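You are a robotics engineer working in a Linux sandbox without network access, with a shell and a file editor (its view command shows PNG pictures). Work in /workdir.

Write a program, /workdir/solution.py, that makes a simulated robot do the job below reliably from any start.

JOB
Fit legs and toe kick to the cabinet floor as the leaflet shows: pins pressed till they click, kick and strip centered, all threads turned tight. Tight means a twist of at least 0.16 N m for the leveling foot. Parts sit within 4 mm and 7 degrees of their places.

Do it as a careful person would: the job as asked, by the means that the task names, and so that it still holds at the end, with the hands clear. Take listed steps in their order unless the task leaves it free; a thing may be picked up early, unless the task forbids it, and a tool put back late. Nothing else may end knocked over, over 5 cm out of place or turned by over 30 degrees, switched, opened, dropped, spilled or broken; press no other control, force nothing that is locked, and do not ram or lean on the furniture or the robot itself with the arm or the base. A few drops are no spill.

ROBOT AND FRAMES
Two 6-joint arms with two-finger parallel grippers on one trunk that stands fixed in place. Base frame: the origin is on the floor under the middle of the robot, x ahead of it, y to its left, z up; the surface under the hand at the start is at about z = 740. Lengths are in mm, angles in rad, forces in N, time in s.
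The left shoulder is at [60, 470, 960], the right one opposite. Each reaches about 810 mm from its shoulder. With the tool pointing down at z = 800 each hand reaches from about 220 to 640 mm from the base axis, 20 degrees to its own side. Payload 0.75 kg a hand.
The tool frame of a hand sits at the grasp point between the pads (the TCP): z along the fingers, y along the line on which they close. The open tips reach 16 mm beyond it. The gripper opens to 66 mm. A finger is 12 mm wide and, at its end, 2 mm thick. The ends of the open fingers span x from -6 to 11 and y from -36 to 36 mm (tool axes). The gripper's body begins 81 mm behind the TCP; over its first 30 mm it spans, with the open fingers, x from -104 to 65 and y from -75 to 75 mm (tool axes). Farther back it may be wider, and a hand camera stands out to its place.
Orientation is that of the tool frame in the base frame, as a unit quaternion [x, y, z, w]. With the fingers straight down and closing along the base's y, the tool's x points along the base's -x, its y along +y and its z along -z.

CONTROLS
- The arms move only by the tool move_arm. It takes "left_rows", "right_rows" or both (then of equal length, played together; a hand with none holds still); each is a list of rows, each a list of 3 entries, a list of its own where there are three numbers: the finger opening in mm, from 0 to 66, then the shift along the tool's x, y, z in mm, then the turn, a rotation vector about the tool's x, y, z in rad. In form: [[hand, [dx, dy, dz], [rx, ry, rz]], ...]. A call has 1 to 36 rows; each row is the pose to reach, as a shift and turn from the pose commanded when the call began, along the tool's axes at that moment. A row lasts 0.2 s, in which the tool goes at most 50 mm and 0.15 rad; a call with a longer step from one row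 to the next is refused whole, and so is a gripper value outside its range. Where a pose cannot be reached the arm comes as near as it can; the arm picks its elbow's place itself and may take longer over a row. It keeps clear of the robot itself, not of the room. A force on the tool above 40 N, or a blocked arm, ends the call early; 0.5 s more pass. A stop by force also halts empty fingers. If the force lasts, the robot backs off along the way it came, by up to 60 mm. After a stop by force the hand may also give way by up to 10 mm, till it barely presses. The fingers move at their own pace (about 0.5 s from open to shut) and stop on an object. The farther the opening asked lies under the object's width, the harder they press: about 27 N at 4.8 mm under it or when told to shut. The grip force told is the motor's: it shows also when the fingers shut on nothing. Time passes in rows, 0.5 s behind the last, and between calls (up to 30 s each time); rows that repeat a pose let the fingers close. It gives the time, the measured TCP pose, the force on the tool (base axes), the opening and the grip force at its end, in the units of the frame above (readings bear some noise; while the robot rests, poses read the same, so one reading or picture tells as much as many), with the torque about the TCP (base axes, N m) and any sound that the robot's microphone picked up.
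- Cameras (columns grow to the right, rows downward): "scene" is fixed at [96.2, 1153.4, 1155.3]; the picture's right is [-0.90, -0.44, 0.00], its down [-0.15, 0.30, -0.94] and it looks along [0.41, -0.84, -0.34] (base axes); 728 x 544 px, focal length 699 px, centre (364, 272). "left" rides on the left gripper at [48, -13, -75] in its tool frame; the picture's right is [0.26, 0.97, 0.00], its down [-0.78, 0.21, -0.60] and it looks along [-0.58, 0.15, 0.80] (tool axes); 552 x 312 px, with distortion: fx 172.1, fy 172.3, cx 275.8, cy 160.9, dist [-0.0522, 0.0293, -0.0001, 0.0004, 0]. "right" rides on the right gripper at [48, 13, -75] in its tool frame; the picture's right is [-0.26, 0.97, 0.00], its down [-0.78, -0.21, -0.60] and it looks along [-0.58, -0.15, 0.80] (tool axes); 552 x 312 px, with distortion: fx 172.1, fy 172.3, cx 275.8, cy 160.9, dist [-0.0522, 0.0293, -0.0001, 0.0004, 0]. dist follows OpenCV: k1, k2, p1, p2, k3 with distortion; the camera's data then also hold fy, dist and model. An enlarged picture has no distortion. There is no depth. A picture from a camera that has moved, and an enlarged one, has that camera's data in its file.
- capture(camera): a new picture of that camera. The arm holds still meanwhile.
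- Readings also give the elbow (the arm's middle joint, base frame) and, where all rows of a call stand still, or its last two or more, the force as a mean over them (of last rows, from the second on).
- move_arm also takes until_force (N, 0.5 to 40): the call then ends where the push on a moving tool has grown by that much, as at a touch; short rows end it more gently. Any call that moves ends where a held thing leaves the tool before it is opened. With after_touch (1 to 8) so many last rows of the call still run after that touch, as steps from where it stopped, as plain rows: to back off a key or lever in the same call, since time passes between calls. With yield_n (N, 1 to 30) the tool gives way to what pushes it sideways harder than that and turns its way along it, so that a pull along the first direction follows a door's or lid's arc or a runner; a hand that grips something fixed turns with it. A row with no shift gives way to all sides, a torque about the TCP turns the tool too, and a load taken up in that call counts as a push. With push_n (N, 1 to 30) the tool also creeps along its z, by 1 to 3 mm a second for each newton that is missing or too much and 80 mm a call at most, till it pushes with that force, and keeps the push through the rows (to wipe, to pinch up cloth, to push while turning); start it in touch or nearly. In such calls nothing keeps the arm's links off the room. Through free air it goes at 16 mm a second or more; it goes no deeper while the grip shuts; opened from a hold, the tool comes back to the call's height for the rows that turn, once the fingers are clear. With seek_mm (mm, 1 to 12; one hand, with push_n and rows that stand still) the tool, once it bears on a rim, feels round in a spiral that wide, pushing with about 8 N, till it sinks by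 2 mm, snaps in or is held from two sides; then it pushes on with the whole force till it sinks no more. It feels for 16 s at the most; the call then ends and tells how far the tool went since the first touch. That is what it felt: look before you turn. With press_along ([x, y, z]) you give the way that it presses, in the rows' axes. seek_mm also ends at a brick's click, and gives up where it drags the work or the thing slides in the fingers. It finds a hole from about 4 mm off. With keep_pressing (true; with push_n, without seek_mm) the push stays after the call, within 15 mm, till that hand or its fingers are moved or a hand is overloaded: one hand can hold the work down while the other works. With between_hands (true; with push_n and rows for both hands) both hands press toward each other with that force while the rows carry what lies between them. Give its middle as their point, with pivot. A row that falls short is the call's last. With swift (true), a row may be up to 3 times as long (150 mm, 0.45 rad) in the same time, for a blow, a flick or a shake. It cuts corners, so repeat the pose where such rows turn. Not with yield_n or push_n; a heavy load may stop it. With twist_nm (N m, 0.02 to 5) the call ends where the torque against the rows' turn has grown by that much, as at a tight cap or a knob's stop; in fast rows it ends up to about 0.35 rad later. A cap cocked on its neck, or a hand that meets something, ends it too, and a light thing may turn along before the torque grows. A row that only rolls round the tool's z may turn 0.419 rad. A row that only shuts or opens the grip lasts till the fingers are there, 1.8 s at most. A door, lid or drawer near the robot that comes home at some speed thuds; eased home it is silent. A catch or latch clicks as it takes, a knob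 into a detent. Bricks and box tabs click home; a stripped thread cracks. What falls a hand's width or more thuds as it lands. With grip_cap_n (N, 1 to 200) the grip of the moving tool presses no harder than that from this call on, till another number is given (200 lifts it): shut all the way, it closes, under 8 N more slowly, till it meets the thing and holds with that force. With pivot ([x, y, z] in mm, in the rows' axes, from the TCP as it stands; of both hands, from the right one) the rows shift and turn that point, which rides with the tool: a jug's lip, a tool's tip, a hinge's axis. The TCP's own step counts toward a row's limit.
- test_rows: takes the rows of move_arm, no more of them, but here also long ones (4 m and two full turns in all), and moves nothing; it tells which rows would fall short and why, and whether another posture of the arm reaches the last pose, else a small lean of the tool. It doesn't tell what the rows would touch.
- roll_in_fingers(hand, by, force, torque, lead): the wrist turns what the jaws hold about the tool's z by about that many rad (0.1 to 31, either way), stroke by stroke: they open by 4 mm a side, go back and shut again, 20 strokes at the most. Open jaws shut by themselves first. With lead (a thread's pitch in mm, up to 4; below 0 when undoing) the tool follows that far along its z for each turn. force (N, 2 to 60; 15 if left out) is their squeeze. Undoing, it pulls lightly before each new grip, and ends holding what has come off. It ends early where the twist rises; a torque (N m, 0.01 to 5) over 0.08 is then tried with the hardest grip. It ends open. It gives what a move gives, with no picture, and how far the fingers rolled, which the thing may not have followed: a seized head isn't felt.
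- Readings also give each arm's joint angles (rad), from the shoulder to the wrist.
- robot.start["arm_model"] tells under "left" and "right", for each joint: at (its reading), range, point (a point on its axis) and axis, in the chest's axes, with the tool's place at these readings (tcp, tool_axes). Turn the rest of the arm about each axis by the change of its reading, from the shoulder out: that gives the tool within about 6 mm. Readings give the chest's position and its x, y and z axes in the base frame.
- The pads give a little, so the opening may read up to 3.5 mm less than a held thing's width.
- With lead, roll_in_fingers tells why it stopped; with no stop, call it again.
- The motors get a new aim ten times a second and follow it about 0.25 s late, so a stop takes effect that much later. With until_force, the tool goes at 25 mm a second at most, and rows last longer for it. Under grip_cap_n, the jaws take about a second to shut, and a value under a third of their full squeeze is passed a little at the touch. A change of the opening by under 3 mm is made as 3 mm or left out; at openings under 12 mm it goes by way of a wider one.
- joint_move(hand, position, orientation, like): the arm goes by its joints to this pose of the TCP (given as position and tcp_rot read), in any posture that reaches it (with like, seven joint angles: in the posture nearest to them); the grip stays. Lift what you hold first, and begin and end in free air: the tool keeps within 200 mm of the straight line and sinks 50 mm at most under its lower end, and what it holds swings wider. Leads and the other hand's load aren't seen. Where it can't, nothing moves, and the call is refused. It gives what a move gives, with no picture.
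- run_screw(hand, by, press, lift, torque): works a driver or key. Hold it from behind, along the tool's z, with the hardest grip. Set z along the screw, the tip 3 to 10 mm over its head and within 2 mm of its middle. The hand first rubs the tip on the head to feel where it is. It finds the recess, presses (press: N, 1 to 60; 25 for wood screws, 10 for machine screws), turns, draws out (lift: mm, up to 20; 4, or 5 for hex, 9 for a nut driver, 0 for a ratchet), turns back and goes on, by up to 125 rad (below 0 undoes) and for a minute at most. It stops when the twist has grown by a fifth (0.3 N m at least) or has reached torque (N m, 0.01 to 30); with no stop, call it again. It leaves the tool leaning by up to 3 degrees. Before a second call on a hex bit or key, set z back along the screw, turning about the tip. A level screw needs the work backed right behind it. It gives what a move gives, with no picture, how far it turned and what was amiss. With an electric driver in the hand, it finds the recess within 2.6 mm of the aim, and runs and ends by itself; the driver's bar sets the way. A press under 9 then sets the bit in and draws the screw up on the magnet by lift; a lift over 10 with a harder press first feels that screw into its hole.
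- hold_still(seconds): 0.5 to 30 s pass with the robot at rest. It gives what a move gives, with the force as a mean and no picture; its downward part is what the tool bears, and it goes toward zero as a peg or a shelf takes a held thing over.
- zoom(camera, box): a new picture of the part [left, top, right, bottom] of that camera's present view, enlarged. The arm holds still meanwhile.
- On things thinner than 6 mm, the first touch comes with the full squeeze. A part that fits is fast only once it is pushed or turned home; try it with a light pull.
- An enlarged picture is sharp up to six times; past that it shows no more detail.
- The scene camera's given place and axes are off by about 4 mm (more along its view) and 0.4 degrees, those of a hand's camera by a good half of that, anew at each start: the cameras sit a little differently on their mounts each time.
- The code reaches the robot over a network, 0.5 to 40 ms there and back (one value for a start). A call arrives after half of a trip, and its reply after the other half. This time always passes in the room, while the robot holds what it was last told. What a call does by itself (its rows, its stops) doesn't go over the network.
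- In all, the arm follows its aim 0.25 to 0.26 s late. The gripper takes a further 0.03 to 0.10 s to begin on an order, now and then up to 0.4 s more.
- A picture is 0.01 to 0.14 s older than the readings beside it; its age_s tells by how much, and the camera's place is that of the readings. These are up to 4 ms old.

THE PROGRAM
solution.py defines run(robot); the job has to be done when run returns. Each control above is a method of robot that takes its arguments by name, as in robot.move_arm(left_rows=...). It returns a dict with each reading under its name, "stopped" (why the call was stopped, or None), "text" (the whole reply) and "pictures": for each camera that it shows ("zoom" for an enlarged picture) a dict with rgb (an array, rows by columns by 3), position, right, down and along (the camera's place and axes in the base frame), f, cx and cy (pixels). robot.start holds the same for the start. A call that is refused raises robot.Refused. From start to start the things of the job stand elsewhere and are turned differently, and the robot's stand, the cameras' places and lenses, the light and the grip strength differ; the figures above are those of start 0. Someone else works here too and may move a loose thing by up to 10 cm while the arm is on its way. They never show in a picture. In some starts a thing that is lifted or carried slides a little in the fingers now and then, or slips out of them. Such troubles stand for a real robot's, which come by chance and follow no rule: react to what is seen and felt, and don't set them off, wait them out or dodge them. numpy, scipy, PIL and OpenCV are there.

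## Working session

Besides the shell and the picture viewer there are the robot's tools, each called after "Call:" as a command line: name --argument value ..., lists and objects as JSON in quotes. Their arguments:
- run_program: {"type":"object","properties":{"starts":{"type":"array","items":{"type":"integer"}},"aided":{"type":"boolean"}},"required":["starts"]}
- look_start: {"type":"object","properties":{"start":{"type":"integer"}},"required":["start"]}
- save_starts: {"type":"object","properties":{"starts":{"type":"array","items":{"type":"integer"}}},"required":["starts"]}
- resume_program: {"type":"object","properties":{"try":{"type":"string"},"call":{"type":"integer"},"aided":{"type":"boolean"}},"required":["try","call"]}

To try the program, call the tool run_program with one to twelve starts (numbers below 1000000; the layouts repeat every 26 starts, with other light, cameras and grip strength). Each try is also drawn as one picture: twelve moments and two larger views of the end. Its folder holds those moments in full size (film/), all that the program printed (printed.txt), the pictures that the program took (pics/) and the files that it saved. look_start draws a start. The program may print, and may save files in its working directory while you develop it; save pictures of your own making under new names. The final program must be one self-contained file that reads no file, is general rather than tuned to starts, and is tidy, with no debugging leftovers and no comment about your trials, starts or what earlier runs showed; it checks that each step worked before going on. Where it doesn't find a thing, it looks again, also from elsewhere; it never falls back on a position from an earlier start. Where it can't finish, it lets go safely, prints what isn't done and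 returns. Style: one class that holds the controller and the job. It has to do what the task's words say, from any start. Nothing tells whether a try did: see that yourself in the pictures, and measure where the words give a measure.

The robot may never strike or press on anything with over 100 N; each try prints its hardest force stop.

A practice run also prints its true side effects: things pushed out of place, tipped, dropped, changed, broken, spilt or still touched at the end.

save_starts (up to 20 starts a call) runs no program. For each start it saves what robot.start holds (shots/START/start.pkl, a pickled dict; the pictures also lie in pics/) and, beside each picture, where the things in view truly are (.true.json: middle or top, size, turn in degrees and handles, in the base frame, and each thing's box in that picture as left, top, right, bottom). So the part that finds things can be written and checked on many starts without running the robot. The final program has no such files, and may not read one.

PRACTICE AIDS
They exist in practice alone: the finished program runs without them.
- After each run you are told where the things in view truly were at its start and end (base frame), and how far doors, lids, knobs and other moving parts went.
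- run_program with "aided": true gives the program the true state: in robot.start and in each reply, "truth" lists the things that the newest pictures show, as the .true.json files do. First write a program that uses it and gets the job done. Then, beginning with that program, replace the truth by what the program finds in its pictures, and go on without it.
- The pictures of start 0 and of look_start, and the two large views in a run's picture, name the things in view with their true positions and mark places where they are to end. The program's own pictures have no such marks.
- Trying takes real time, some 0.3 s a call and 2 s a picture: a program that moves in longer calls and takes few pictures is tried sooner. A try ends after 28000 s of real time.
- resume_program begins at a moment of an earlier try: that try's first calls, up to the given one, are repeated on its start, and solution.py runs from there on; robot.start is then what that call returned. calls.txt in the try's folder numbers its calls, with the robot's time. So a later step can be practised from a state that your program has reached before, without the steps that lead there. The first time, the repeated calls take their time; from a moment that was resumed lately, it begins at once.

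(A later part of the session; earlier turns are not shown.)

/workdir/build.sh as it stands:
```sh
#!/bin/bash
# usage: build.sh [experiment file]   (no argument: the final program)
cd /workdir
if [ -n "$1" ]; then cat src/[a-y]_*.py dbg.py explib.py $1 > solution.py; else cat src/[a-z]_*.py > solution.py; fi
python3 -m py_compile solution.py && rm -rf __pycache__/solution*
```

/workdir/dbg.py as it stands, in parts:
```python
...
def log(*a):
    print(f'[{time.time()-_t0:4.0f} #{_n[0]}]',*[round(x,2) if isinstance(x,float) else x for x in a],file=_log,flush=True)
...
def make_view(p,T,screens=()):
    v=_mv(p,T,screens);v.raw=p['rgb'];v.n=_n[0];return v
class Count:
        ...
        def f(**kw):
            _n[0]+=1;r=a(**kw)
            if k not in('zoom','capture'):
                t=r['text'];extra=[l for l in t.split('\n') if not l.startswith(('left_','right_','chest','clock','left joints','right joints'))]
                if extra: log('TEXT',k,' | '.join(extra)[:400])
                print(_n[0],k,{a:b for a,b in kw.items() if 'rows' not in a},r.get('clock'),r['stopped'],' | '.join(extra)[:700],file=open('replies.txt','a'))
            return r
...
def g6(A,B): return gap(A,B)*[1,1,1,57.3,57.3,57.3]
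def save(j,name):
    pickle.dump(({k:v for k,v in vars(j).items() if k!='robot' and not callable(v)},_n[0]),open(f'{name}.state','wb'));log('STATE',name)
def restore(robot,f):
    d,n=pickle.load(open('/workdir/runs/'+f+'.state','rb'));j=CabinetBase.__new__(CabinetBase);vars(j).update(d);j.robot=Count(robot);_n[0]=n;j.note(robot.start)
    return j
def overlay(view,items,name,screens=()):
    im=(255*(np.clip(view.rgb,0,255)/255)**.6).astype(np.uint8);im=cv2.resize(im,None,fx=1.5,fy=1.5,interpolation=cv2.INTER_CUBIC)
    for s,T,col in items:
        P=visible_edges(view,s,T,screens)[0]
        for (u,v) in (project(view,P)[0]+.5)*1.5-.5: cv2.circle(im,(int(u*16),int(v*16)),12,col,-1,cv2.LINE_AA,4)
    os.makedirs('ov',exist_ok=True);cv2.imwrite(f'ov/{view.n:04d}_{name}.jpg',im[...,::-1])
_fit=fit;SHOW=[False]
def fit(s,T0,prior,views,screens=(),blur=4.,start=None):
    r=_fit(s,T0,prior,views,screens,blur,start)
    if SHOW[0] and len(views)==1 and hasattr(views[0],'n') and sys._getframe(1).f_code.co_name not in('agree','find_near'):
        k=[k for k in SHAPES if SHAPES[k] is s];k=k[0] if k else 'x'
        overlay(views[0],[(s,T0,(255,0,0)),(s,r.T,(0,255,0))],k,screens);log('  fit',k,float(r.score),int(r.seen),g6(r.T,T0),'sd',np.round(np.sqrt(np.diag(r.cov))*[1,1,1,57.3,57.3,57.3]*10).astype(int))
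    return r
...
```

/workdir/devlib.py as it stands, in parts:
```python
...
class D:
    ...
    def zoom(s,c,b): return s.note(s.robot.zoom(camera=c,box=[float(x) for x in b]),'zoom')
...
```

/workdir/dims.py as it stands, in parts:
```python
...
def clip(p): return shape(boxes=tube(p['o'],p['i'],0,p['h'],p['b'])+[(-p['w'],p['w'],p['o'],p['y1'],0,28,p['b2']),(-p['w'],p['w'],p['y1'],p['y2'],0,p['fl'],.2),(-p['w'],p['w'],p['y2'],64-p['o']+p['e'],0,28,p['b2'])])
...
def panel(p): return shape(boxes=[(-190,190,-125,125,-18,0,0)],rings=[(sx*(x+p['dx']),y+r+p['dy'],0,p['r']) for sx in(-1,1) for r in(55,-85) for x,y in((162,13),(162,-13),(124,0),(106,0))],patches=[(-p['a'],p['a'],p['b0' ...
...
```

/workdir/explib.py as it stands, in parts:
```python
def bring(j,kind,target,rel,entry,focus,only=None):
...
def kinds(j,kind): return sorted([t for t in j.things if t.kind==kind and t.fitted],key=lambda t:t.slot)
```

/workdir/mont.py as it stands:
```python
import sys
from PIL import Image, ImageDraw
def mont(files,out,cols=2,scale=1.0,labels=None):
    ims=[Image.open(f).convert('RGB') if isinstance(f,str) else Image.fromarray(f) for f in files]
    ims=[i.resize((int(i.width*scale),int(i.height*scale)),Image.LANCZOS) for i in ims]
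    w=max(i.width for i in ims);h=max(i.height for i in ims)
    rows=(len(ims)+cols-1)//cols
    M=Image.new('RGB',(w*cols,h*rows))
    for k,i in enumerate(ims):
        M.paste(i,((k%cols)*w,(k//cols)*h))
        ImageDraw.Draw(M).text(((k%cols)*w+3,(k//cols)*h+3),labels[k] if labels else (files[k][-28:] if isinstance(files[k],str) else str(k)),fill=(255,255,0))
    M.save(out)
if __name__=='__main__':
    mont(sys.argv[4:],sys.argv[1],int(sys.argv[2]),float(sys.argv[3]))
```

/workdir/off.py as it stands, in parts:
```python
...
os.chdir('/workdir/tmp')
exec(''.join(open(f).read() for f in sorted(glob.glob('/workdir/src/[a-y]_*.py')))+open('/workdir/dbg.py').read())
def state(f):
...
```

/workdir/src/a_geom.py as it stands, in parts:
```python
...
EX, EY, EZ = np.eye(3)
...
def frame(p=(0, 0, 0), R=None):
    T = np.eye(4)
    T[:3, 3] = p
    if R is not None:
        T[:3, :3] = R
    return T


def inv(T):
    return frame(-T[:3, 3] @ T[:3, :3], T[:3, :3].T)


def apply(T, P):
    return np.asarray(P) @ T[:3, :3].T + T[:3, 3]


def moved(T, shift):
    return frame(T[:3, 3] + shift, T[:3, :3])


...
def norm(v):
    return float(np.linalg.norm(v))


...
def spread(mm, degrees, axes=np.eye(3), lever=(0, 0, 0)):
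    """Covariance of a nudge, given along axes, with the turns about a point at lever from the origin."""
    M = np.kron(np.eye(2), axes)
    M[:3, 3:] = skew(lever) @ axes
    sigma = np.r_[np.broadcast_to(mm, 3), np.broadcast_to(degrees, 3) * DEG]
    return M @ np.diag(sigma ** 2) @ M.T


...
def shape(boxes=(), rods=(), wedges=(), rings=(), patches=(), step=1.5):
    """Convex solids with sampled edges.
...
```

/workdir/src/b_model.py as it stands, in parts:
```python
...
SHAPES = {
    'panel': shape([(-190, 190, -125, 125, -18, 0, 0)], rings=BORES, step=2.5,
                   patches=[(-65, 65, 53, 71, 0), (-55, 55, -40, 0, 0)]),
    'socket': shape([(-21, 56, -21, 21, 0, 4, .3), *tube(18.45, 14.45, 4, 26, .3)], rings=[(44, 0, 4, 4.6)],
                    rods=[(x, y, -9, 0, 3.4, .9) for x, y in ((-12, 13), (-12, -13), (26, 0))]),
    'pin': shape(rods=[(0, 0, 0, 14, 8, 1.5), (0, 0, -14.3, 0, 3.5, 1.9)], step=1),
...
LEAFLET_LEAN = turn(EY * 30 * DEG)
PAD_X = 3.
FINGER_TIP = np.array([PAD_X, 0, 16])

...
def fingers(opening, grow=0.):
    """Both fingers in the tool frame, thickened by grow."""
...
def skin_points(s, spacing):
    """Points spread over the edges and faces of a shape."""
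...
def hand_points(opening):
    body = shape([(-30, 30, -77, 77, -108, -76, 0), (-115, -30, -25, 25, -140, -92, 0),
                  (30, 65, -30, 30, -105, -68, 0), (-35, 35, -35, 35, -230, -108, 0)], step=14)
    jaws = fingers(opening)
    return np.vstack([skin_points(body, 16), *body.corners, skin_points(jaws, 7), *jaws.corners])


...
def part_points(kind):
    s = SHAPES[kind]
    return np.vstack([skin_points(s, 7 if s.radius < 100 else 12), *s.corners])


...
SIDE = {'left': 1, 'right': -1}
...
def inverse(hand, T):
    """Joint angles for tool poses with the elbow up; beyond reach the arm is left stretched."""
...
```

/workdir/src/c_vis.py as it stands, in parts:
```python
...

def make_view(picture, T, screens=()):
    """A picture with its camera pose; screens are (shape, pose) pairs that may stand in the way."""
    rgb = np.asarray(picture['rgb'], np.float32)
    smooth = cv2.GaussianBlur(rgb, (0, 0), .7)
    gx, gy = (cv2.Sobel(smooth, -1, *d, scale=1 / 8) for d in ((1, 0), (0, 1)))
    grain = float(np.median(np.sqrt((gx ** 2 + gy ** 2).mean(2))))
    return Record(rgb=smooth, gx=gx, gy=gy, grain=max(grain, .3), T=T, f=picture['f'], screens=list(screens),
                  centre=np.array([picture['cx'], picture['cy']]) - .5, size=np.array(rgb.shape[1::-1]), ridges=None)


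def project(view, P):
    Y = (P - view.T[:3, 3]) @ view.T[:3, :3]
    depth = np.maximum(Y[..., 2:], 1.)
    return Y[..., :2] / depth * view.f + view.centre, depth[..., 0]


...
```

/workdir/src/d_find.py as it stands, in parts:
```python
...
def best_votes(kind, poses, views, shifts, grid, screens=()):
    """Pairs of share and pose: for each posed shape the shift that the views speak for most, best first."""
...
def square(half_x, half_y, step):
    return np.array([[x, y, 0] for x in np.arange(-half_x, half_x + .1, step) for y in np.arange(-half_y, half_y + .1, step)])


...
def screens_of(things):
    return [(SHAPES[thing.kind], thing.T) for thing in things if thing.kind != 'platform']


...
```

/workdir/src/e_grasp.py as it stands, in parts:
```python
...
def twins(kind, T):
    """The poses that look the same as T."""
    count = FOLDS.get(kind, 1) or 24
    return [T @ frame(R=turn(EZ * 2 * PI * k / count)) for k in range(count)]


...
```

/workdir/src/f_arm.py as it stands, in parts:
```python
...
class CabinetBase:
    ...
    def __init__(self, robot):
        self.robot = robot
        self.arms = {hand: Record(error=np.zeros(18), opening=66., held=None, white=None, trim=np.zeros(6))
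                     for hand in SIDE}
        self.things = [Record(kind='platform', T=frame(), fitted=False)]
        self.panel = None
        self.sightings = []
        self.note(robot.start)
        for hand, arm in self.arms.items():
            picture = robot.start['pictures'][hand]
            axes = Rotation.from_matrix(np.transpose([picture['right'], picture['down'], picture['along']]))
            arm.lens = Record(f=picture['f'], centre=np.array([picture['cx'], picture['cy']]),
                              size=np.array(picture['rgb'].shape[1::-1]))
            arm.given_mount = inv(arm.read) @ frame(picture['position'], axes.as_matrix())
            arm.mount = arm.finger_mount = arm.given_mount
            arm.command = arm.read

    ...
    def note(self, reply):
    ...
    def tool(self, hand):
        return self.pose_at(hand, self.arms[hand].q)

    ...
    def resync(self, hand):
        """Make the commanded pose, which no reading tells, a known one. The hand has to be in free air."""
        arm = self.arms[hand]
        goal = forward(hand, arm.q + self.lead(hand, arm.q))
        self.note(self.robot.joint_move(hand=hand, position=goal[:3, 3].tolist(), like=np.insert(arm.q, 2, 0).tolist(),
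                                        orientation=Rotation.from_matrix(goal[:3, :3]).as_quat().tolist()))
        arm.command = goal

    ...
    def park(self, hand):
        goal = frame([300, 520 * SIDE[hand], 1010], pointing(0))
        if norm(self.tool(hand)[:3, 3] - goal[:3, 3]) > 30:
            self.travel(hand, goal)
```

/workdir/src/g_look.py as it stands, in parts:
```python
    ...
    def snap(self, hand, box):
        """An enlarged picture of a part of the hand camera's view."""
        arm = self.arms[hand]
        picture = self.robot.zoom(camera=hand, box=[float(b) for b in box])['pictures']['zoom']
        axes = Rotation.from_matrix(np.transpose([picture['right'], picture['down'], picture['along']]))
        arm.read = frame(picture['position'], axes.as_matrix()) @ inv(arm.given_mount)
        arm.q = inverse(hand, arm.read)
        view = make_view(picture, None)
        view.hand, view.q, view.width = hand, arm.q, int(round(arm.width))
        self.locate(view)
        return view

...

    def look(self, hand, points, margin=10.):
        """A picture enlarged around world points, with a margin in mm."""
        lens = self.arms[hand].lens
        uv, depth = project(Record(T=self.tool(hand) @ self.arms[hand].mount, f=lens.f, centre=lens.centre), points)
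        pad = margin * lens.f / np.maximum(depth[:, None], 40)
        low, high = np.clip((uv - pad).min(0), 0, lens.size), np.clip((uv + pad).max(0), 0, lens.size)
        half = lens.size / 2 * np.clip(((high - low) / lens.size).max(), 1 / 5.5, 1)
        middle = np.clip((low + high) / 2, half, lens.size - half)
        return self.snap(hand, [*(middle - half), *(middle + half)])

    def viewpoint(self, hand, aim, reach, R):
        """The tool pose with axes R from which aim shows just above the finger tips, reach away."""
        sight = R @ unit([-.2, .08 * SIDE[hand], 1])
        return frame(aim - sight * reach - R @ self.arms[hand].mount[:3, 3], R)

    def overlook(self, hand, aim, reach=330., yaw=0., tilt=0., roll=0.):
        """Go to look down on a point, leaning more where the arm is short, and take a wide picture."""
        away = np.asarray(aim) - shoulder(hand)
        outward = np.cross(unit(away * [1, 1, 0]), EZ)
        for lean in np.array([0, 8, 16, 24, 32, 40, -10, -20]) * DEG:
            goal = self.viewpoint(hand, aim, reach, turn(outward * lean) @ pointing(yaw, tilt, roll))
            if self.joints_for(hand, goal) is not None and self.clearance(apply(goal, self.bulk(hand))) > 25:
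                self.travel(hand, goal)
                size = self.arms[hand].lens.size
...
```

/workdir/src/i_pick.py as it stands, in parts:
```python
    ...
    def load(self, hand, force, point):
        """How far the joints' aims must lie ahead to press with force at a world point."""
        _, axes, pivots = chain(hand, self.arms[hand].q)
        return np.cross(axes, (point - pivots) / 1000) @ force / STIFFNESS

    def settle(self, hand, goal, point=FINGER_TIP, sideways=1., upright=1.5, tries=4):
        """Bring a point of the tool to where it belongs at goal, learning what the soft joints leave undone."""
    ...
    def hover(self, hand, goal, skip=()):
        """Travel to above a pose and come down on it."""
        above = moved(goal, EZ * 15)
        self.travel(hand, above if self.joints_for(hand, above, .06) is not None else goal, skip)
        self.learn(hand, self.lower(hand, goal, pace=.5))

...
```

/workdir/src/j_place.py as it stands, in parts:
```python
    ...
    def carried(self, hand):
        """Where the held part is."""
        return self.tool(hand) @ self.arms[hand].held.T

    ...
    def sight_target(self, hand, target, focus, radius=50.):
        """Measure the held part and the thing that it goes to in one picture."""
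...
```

Call:
resume_program --try "018_start0" --call 178

```text
start 0: the program crashed; ended at 368 s after 106 calls; force stops 0; side effects: leg clip0 is still touched; picture: runs/022_start0/film.png
truly, at the start (base frame, mm): cabinet floor panel middle [410.0, 203.0, 749.0], turned -94.0 degrees; leg socket middle [308.0, 474.0, 757.0], turned 5.0 degrees; square leg middle [484.0, -93.0, 791.0], turned -161.0 degrees; leg socket middle [422.0, 544.0, 757.0], turned 14.0 degrees; square leg middle [633.0, -152.0, 791.0], turned 103.0 degrees; leg socket middle [519.0, 468.0, 757.0], turned 13.0 degrees; square leg middle [473.0, -192.0, 791.0], turned -84.0 degrees; leg socket middle [630.0, 665.0, 757.0], turned 98.0 degrees; square leg middle [590.0, -90.0, 791.0], turned -6.0 degrees; toe kick clip middle [723.0, 585.0, 754.0], turned -84.0 degrees; toe kick clip middle [583.0, 562.0, 754.0], turned -179.0 degrees; toe kick middle [649.0, 125.0, 786.0], turned -84.0 degrees; sealing strip middle [577.0, 203.0, 748.0], turned -90.0 degrees; locking pin middle [521.0, 545.0, 748.0], turned -152.0 degrees; leveling foot middle [551.0, -169.0, 752.0], turned -69.0 degrees; locking pin middle [680.0, 464.0, 748.0], turned -171.0 degrees
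truly, at the end (base frame, mm): cabinet floor panel middle [410.0, 203.0, 749.0], turned -94.0 degrees; leg socket middle [336.0, 341.0, 766.0], turned -94.0 degrees; square leg middle [454.0, 99.0, 786.0], turned 86.0 degrees; leg socket middle [475.0, 330.0, 766.0], turned -94.0 degrees; square leg middle [633.0, -152.0, 791.0], turned 103.0 degrees; leg socket middle [455.0, 66.0, 766.0], turned 86.0 degrees; square leg middle [475.0, 348.0, 813.0], turned 176.0 degrees; leg socket middle [316.0, 77.0, 766.0], turned 86.0 degrees; square leg middle [590.0, -90.0, 791.0], turned -6.0 degrees; toe kick clip middle [476.0, 22.0, 892.0], turned -93.0 degrees; toe kick clip middle [489.0, 347.0, 798.0], turned -94.0 degrees; toe kick middle [649.0, 125.0, 786.0], turned -84.0 degrees; sealing strip middle [577.0, 203.0, 748.0], turned -90.0 degrees; locking pin middle [521.0, 545.0, 748.0], turned -152.0 degrees; leveling foot middle [551.0, -169.0, 752.0], turned -69.0 degrees; locking pin middle [680.0, 464.0, 748.0], turned -171.0 degrees
Traceback (most recent call last):
  File "solution.py", line 1537, in run
    h,t,seat=bring(j,'clip',L[k],rel,68,[0,0,68]);a=j.arms[h]
             ~~~~~^^^^^^^^^^^^^^^^^^^^^^^^^^^^^^^
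  File "solution.py", line 1520, in bring
    seat=j.sight_target(h,target,f)@rel
         ~~~~~~~~~~~~~~^^^^^^^^^^^^
  File "solution.py", line 1393, in sight_target
    raise Trouble('the %s was not seen where it should be' % target.kind)
<run_path>.Trouble: the leg was not seen where it should be
```

```bash
cd /workdir; cut -c1-150 runs/022_start0/log.txt
```

```text
[   4 #180] PLAN leg right 2.64 True tilt 25.0 24.84
[  21 #184]   fit leg 0.64 165 [-0.4 -0.2  0.5  0.3  0.4 -0.6] sd [2 2 4 1 2 5]
[  24 #185] settle [-0.3  0.9  0.3] trim [-3.  1. -3.  8.  1. -8.]
[  26 #186] set_fingers 0 -> 27.3
[  31 #188]   fit leg 0.66 178 [-2.1 -0.6 -0.5  0.2 -0.6 -0.8] sd [1 2 2 3 3 5]
[  43 #191]   fit leg 0.71 136 [ 0.1  0.5  0.3 -0.7  0.4  0.3] sd [1 2 2 3 4 5]
[  43 #191]   fit socket 0.71 285 [-1.6 -0.8 -0.2  0.   0.  -0.3] sd [2 2 4 2 2 3]
[  54 #194] settle [-0.5 -0.5 -0.1] trim [ 0. -4.  4.  0.  0.  1.]
[  67 #196]   peck [ -1.6   1.3 -23.8] 1.44 [5.2 4.4 9.2]
[  91 #199]   peck [ -0.6   0.8 -23.5] 1.3 [-1.8 -3.9  7.7]
[ 115 #202]   peck [ -0.8  -1.5 -22.7] -0.02 [6.3 6.5 8.3]
[ 136 #205]   peck [  0.3  -0.8 -22.2] -0.28 [4.  5.2 8.6]
[ 145 #206] enter False
[ 155 #207] sink 5 11.58 [ 5.5  7.3 13. ] [-0.2  7.7 11.6  2.  -1.3 -0.7]
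[ 174 #208] sink 20 9.0 [ 9.2 12.3 24.4] [ 0.5 12.9  9.   2.6 -3.1 -0. ]
[ 194 #210] set_fingers 38.0 -> 38.4
[ 198 #212]   fit leg 0.12 189 [-2.9 -4.5  1.8 -0.2 -0.8  1.3] sd [3 8 6 5 2 7]
[ 198 #212] STATE leg1
[ 198 #212] PLAN leg right 3.0 False tilt 0.0 0.0
[ 210 #215]   fit leg 0.6 145 [ 0.2 -1.3 -0.7  0.   0.3 -1.5] sd [2 4 4 3 1 4]
[ 214 #216] settle [1.5 0.1 0.1] trim [ 2.  1. -2. -1. -3. -2.]
[ 218 #217] set_fingers 0 -> 27.3
[ 224 #219]   fit leg 0.6 116 [-0.5  0.1 -2.2 -0.3 -0.  -0.3] sd [1 4 3 2 2 5]
[ 237 #222]   fit leg 0.51 118 [ 1.4  1.5 -0.1 -0.9  0.9 -0.3] sd [2 4 3 2 2 5]
[ 249 #225] set_fingers 42.0 -> 42.3
[ 253 #226] PLAN leg left 0.0 True tilt 0.0 0.24
[ 281 #230]   fit leg 0.61 180 [ 3.5  2.6 -2.7  0.  -0.   0.3] sd [2 1 5 1 2 4]
[ 286 #231] settle [-0.1 -0.9  0.5] trim [-1.  1.  2. -1. -0.  5.]
[ 290 #232] set_fingers 0 -> 27.3
[ 297 #234]   fit leg 0.63 115 [ 0.1 -0.8 -1.8  0.5  0.  -0. ] sd [1 3 2 2 1 5]
[ 318 #237]   fit leg 0.66 111 [-0.   0.  -0.2  0.   0.   0.1] sd [2 4 3 2 2 6]
[ 319 #237]   fit socket 0.79 303 [ 0.3 -1.1 -0.1 -0.  -0.1  0.2] sd [1 1 4 2 2 2]
[ 334 #241] settle [-0.3  0.2 -0. ] trim [-1. -2. -1.  2. -1.  2.]
[ 345 #243]   peck [ -1.    0.3 -20.9] -1.39 [-0.4  0.7 14.3]
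[ 364 #246]   peck [ -0.1  -0.6 -20.6] -5.41 [ 2.  -0.3  2.1]
[ 364 #246] enter True
[ 374 #247] sink 5 0.55 [ 1.8  1.4 10.2] [-0.5  1.4  0.5  0.1 -0.3  0.5]
[ 385 #249] set_fingers 38.0 -> 38.4
[ 390 #251]   fit leg 0.73 133 [-0.7  0.2  0.2  0.2 -0.1  0.3] sd [3 5 4 3 2 4]
[ 390 #251] STATE leg0
[ 390 #251] PLAN clip left 1.02 True tilt 0.0 0.03
[ 398 #254]   fit clip 0.74 293 [ 0.5 -1.6  0.6 -0.1 -0.4  0.5] sd [1 1 2 2 3 1]
[ 411 #257] settle [-1.5 -1.1 -1.1] trim [-2.  1. -2.  0.  3. -2.]
[ 413 #258] set_fingers 0 -> 36.0
[ 419 #260]   fit clip 0.84 298 [ 0.3  0.2 -0.7 -0.3 -0.1  0.9] sd [1 1 1 2 2 1]
[ 434 #263]   fit clip 0.75 298 [-0.1  0.1  0.1 -0.  -0.2  0. ] sd [1 1 2 3 2 1]
[ 434 #263]   fit leg 0.68 105 [ 0.3  0.8  0.1 -0.2 -0.  -0.5] sd [ 9 11  5  7  6  6]
[ 442 #265] settle [0.2 0.4 0.2] trim [-1. -3.  6.  1. -6.  1.]
[ 450 #267]   peck [  0.   -0.2 -66.7] -5.85 [0.6 0.2 4. ]
[ 450 #267] enter True
[ 459 #268] sink 5 -0.31 [ 1.1 -0.5 11.6] [-0.5  1.1 -0.3 -0.1 -0.4 -0. ]
[ 471 #269] sink 15 -0.32 [ 6.9 -1.1 12.9] [-0.6  1.1 -0.3 -0.1 -0.4  0.1]
[ 486 #271] set_fingers 47.0 -> 47.0
[ 490 #273]   fit clip 0.77 138 [-0.7 -0.1  0.4 -0.2 -0.2  0.1] sd [1 2 3 6 3 2]
[ 490 #273] STATE clip0
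[ 490 #273] PLAN clip left 3.09 True tilt 25.0 25.9
[ 500 #276]   fit clip 0.77 325 [ 0.5  0.6  2.6 -0.3 -0.4 -0. ] sd [1 1 2 3 2 1]
[ 508 #278] settle [0.  1.4 0.3] trim [-2.  1.  4.  5. -2. -5.]
[ 512 #279] set_fingers 0 -> 36.0
[ 518 #281]   fit clip 0.85 223 [-0.2  0.1 -1.  -0.4  0.4 -0.9] sd [1 1 1 2 1 1]
[ 536 #284]   fit clip 0.77 221 [ 0.   0.  -0.1  0.1  0.1 -0. ] sd [1 1 2 4 2 2]
[ 536 #284]   fit leg 0.23 194 [ 5.1  0.  -0.2  0.1 -1.5  0.3] sd [8 2 5 3 6 8]
```

```bash
cd /workdir; cd runs/022_start0/ov; python3 /workdir/mont.py /workdir/tmp/m.jpg 2 0.85 0188* 0191_leg* 0191_socket* 0237_leg* 0237_socket* 0263_leg*
```

```text
(no output)
```

View /workdir/tmp/m.jpg

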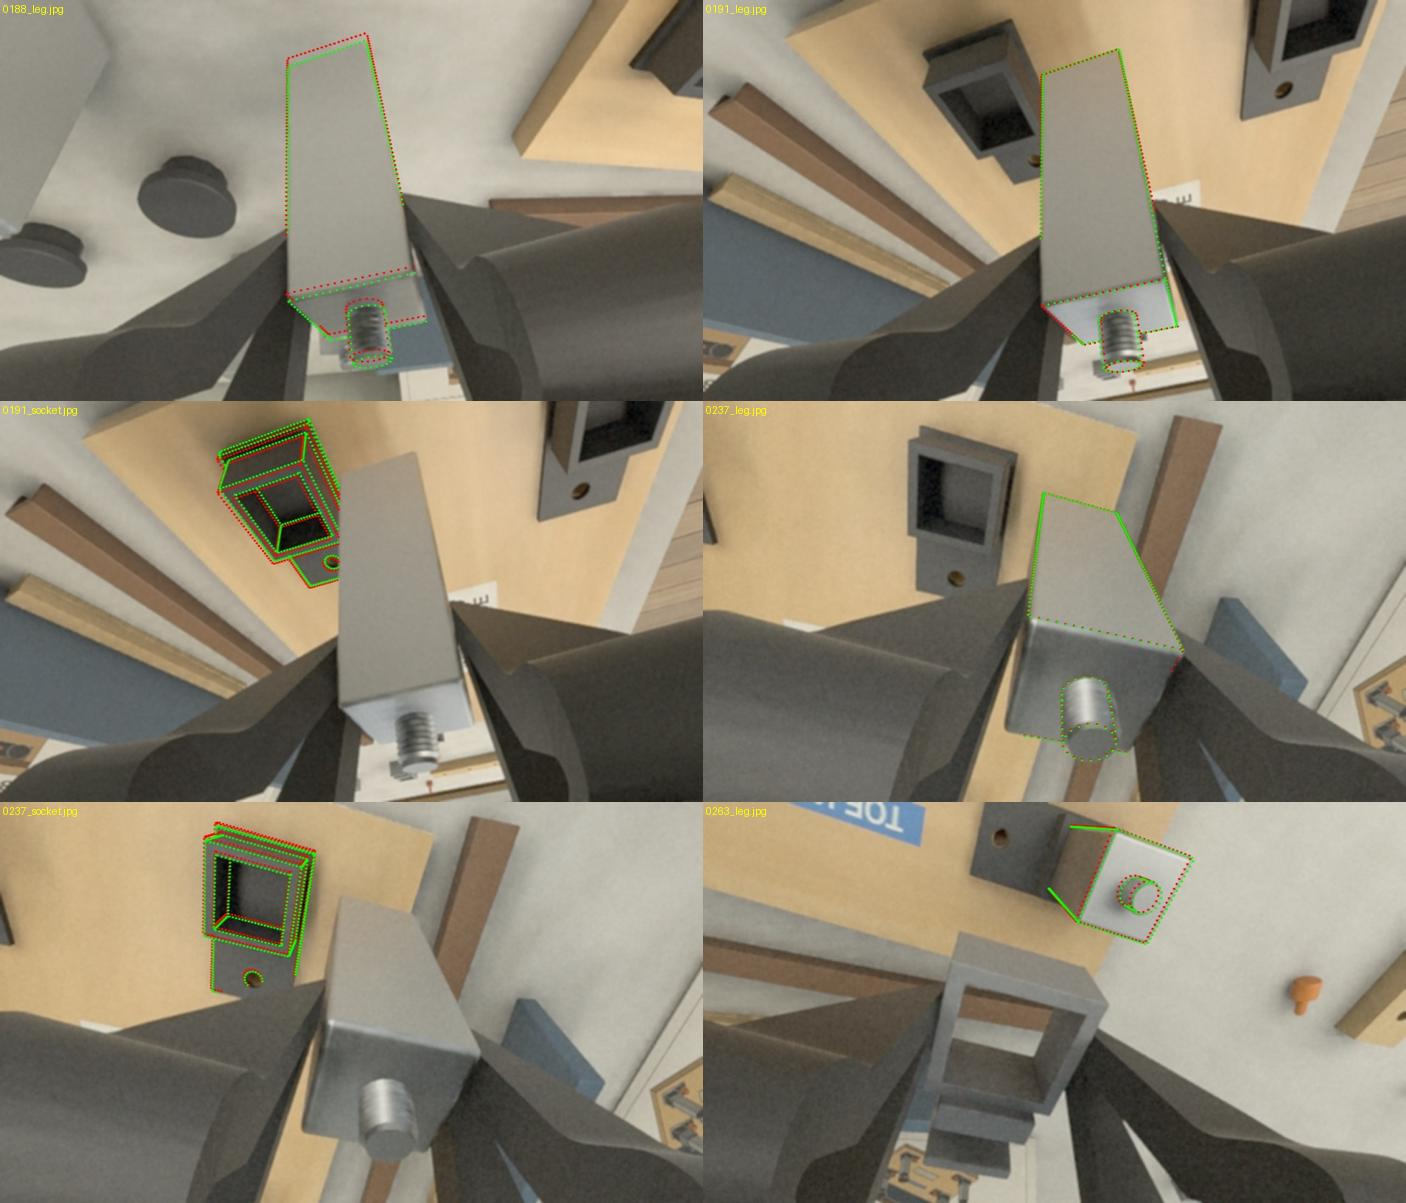

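```bash
cd /workdir
python3 - <<'E'
p='/workdir/src/g_look.py';s=open(p).read()
a=s.index('    def look(self, hand');b=s.index('    def viewpoint(')
s=s[:a]+'''    def look(self, hand, points, margin=10.):
        """A picture enlarged around world points, with a margin in mm."""
        return self.snap(hand, box_around(self.arms[hand].lens, self.tool(hand) @ self.arms[hand].mount, points, margin))

    def look_across(self, points, margin=10.):
        """A picture of the fixed camera, enlarged around world points."""
        box = box_around(self.scene, self.scene.T, points, margin)
        view = make_view(self.robot.zoom(camera='scene', box=box)['pictures']['zoom'], None)
        view.T = self.scene.T @ inv(self.scene.given) @ view.given
        view.screens = [(part, self.tool(hand)) for hand, arm in self.arms.items() for part in (fingers(int(arm.width), 1.5), BODY)]
        return view

    def align_scene(self):
        """Correct the fixed camera's pose by where it sees the panel."""
        view = self.look_across(apply(self.panel.T, part_points('panel')), 25)
        others = screens_of(t for t in self.things if t is not self.panel)
        shifts = square(24, 24, 3) @ view.T[:3, :3].T
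        start = best_votes('panel', [self.panel.T], [view], shifts, 3, others)[0][1]
        found = fit(SHAPES['panel'], self.panel.T, spread(10, .6), [view], others, 6, start)
        if found.score > .35:
            self.scene.T = self.panel.T @ inv(found.T) @ self.scene.T

'''+s[b:]
s=s.replace('''        picture = self.robot.zoom(camera=hand, box=[float(b) for b in box])['pictures']['zoom']
        axes = Rotation.from_matrix(np.transpose([picture['right'], picture['down'], picture['along']]))
        arm.read = frame(picture['position'], axes.as_matrix()) @ inv(arm.given_mount)
        arm.q = inverse(hand, arm.read)
        view = make_view(picture, None)
''','''        view = make_view(self.robot.zoom(camera=hand, box=[float(b) for b in box])['pictures']['zoom'], None)
        arm.read = view.given @ inv(arm.given_mount)
        arm.q = inverse(hand, arm.read)
''')
open(p,'w').write(s)
p='/workdir/src/c_vis.py';s=open(p).read()
s=s.replace('''def make_view(picture, T, screens=()):''','''def lens_of(picture):
    """The camera's data as the robot gives them."""
    axes = Rotation.from_matrix(np.transpose([picture['right'], picture['down'], picture['along']]))
    T = frame(picture['position'], axes.as_matrix())
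    return Record(given=T, T=T, f=picture['f'], centre=np.array([picture['cx'], picture['cy']]),
                  size=np.array(picture['rgb'].shape[1::-1]))


def box_around(lens, T, points, margin):
    """The part of the picture of a camera at T that shows world points with a margin in mm."""
    uv, depth = project(Record(T=T, f=lens.f, centre=lens.centre), points)
    pad = margin * lens.f / np.maximum(depth[:, None], 40)
    low, high = np.clip((uv - pad).min(0), 0, lens.size), np.clip((uv + pad).max(0), 0, lens.size)
    half = lens.size / 2 * np.clip(((high - low) / lens.size).max(), 1 / 5.5, 1)
    middle = np.clip((low + high) / 2, half, lens.size - half)
    return [*(middle - half).tolist(), *(middle + half).tolist()]


def make_view(picture, T, screens=()):''')
s=s.replace("T=T, f=picture['f'], screens=list(screens),","T=T, f=picture['f'], screens=list(screens),\n                  given=lens_of(picture).given if 'along' in picture else None,")
open(p,'w').write(s)
p='/workdir/src/f_arm.py';s=open(p).read()
a=s.index("            picture = robot.start['pictures'][hand]");b=s.index("            arm.mount = arm.finger_mount")
s=s[:a]+"            arm.lens = lens_of(robot.start['pictures'][hand])\n            arm.given_mount = inv(arm.read) @ arm.lens.given\n"+s[b:]
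s=s.replace("        self.sightings = []\n","        self.sightings = []\n        self.scene = lens_of(robot.start['pictures']['scene'])\n")
open(p,'w').write(s)
p='/workdir/src/b_model.py';s=open(p).read()
s=s.replace('''    body = shape([(-30, 30, -77, 77, -108, -76, 0), (-115, -30, -25, 25, -140, -92, 0),
                  (30, 65, -30, 30, -105, -68, 0), (-35, 35, -35, 35, -230, -108, 0)], step=14)
''','').replace("skin_points(body, 16), *body.corners","skin_points(BODY, 16), *BODY.corners")
s=s.replace("PAD_X = 3.\n",'''BODY = shape([(-30, 30, -77, 77, -108, -76, 0), (-115, -30, -25, 25, -140, -92, 0),
              (30, 65, -30, 30, -105, -68, 0), (-35, 35, -35, 35, -230, -108, 0)], step=14)
PAD_X = 3.
''')
open(p,'w').write(s)
p='/workdir/dbg.py';s=open(p).read()
s=s.replace("j.note(robot.start)\n","j.note(robot.start)\n    if not hasattr(j,'scene'): j.scene=lens_of(pickle.load(open('/workdir/shots/'+f.split('start')[1].split('/')[0]+'/start.pkl','rb'))['pictures']['scene'])\n")
s=s.replace("v.raw=p['rgb'];","v.raw=p['rgb'];_n[1:]=[0];").replace("_n[1:]=[0];","")
s=s.replace("cv2.imwrite(f'ov/{view.n:04d}_{name}.jpg',im[...,::-1])","cv2.imwrite(f'ov/{view.n:04d}_{name}.jpg',im[...,::-1])")
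s=s.replace("        k=[k for k in SHAPES","        if SHOW[0]>1: pickle.dump((_n[0],[k for k in SHAPES if SHAPES[k] is s],T0,prior,dict(rgb=views[0].raw,f=views[0].f,cx=views[0].centre[0]+.5,cy=views[0].centre[1]+.5),views[0].T,views[0].screens,screens,blur,r.T),open('fits.pkl','ab'))\n        k=[k for k in SHAPES")
open(p,'w').write(s)
E
cat > exp.py <<'E'
def across(j,h,target,focus):
    a=j.arms[h];held=a.held;T=j.carried(h);kind=held.thing.kind
    v=j.look_across(np.vstack([apply(T,part_points(kind)),apply(target.T,part_points(target.kind))]),12)
    others=screens_of(t for t in j.things if t is not target and t is not held.thing)
    r=fit(SHAPES[target.kind],target.T,spread(3,.3),[v],others+[(SHAPES[kind],T)],12)
    v.T=moved(v.T,apply(target.T,focus)-apply(r.T,focus))
    r=fit(SHAPES[kind],T,spread(2,1.5),[v],others+[(SHAPES[target.kind],target.T)],8)
    return r
def run(robot):
    j=restore(robot,'018_start0/sockets');SHOW[0]=2
    for h in SIDE: j.arms[h].trim=np.zeros(6);j.resync(h)
    j.park('left');j.align_scene()
    S=kinds(j,'socket')
    h,t,seat=bring(j,'leg',S[1],frame([0,0,4]),22,[0,0,22]);a=j.arms[h];save(j,'hover')
    S[1].T=seat@inv(min(twins('leg',frame([0,0,4])),key=lambda r:norm(g6(S[1].T@r,seat))))
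    j.settle(h,moved(seat,EZ*30)@inv(a.held.T),apply(a.held.T,[0,0,0]),.8,1,3)
    log('est',g6(j.carried(h),seat));r=across(j,h,S[1],[0,0,26]);log('scene',g6(r.T,seat));save(j,'near')
    j.hover(h,moved(seat,[0,-20,28])@inv(a.held.T));j.sight_target(h,S[1],apply(seat,[0,0,22]));r=across(j,h,S[1],[0,0,26])
    j.hover(h,moved(seat,[35,0,28])@inv(a.held.T));j.sight_target(h,S[1],apply(seat,[0,0,22]));r=across(j,h,S[1],[0,0,26])
E
./build.sh exp.py
```

```text
(no output)
```

Call:
resume_program --try "018_start0" --call 178

```text
start 0: the program crashed; ended at 253 s after 23 calls; force stops 0; side effects: leg tube0 is still touched; picture: runs/023_start0/film.png
truly, at the start (base frame, mm): cabinet floor panel middle [410.0, 203.0, 749.0], turned -94.0 degrees; leg socket middle [308.0, 474.0, 757.0], turned 5.0 degrees; square leg middle [484.0, -93.0, 791.0], turned -161.0 degrees; leg socket middle [422.0, 544.0, 757.0], turned 14.0 degrees; square leg middle [633.0, -152.0, 791.0], turned 103.0 degrees; leg socket middle [519.0, 468.0, 757.0], turned 13.0 degrees; square leg middle [473.0, -192.0, 791.0], turned -84.0 degrees; leg socket middle [630.0, 665.0, 757.0], turned 98.0 degrees; square leg middle [590.0, -90.0, 791.0], turned -6.0 degrees; toe kick clip middle [723.0, 585.0, 754.0], turned -84.0 degrees; toe kick clip middle [583.0, 562.0, 754.0], turned -179.0 degrees; toe kick middle [649.0, 125.0, 786.0], turned -84.0 degrees; sealing strip middle [577.0, 203.0, 748.0], turned -90.0 degrees; locking pin middle [521.0, 545.0, 748.0], turned -152.0 degrees; leveling foot middle [551.0, -169.0, 752.0], turned -69.0 degrees; locking pin middle [680.0, 464.0, 748.0], turned -171.0 degrees
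truly, at the end (base frame, mm): cabinet floor panel middle [411.0, 203.0, 749.0], turned -94.0 degrees; leg socket middle [335.0, 341.0, 766.0], turned -94.0 degrees; square leg middle [454.0, 27.0, 837.0], turned -94.0 degrees; leg socket middle [475.0, 330.0, 766.0], turned -95.0 degrees; square leg middle [633.0, -152.0, 791.0], turned 103.0 degrees; leg socket middle [456.0, 66.0, 766.0], turned 86.0 degrees; square leg middle [473.0, -192.0, 791.0], turned -84.0 degrees; leg socket middle [316.0, 77.0, 766.0], turned 86.0 degrees; square leg middle [590.0, -90.0, 791.0], turned -6.0 degrees; toe kick clip middle [723.0, 585.0, 754.0], turned -84.0 degrees; toe kick clip middle [583.0, 562.0, 754.0], turned -179.0 degrees; toe kick middle [649.0, 125.0, 786.0], turned -84.0 degrees; sealing strip middle [577.0, 203.0, 748.0], turned -90.0 degrees; locking pin middle [521.0, 545.0, 748.0], turned -152.0 degrees; leveling foot middle [551.0, -169.0, 752.0], turned -69.0 degrees; locking pin middle [680.0, 464.0, 748.0], turned -171.0 degrees
Traceback (most recent call last):
  File "solution.py", line 1571, in run
    j.hover(h,moved(seat,[35,0,28])@inv(a.held.T));j.sight_target(h,S[1],apply(seat,[0,0,22]));r=across(j,h,S[1],[0,0,26])
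    ~~~~~~~^^^^^^^^^^^^^^^^^^^^^^^^^^^^^^^^^^^^^^^
  File "solution.py", line 1321, in hover
    self.travel(hand, above if self.joints_for(hand, above, .06) is not None else goal, skip)
    ~~~~~~~~~~~^^^^^^^^^^^^^^^^^^^^^^^^^^^^^^^^^^^^^^^^^^^^^^^^^^^^^^^^^^^^^^^^^^^^^^^^^^^^^^
  File "solution.py", line 969, in travel
    raise Trouble('no free way for the %s hand' % hand)
<run_path>.Trouble: no free way for the right hand
```

```bash
cd /workdir; cut -c1-150 runs/023_start0/log.txt; ls runs/023_start0/ov
```

```text
[  13 #182]   fit panel 0.88 875 [-4.   2.7  3.8  0.   0.  -0.5] sd [2 6 3 0 0 0]
[  13 #182] PLAN leg right 2.64 True tilt 25.0 24.84
[  24 #185]   fit leg 0.64 164 [ 1.5 -0.5  0.1  0.2 -0.3  0. ] sd [2 2 5 1 2 5]
[  28 #186] settle [-0.2  1.3  0.5] trim [-1.  2. -3.  3. -1. -0.]
[  31 #187] set_fingers 0 -> 27.3
[  38 #189]   fit leg 0.57 135 [-0.9  0.4 -1.9 -0.2 -0.3  0. ] sd [2 2 2 3 4 5]
[  50 #192]   fit leg 0.73 137 [ 0.  -0.   2.5 -0.1 -0.5  0.2] sd [2 2 2 3 4 5]
[  50 #192]   fit socket 0.7 279 [-1.4 -0.8 -0.1  0.   0.  -0.3] sd [2 2 4 2 2 3]
[  54 #193] STATE hover
[  70 #196] settle [-1.7  0.7 -3.4] trim [ 1. -5.  6.  0. -3. -1.]
[  70 #196] est [ 1.7 -0.7 33.4  0.1 -0.1  0. ]
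[  72 #197]   fit socket 0.8 275 [ 0.3 -2.4 -1.2 -0.1  0.1  0.2] sd [ 7 20  7  1  2  2]
[  72 #197]   fit leg 0.86 133 [ 0.7 -0.  -0.8  0.5 -0.2  1.6] sd [ 6 17  6  8  3  4]
[  72 #197] scene [ 2.4 -0.8 32.6  0.6 -0.2  1.6]
[  72 #197] STATE near
[  83 #200]   fit leg 0.79 168 [ 0.3 -0.4 -0.3  0.3  0.4 -0.6] sd [1 2 2 3 3 4]
[  83 #200]   fit socket 0.67 137 [-0.7  1.6  0.3  0.1  0.   0.2] sd [1 4 6 2 2 3]
[  85 #201]   fit socket 0.8 275 [ 0.3 -2.3 -1.2 -0.   0.1  0.2] sd [ 7 20  7  1  2  2]
[  85 #201]   fit leg 0.82 136 [ 0.2 -0.  -0.7  0.5  0.4  1. ] sd [ 6 17  6  8  3  4]
0182_panel.jpg
0185_leg.jpg
0189_leg.jpg
0192_leg.jpg
0192_socket.jpg
0197_leg.jpg
0197_socket.jpg
0200_leg.jpg
0200_socket.jpg
0201_leg.jpg
0201_socket.jpg
```

```bash
cd /workdir; cd runs/023_start0/ov; python3 /workdir/mont.py /workdir/tmp/m.jpg 2 0.8 0189_leg* 0192_leg* 0197_leg* 0197_socket*
```

```text
(no output)
```

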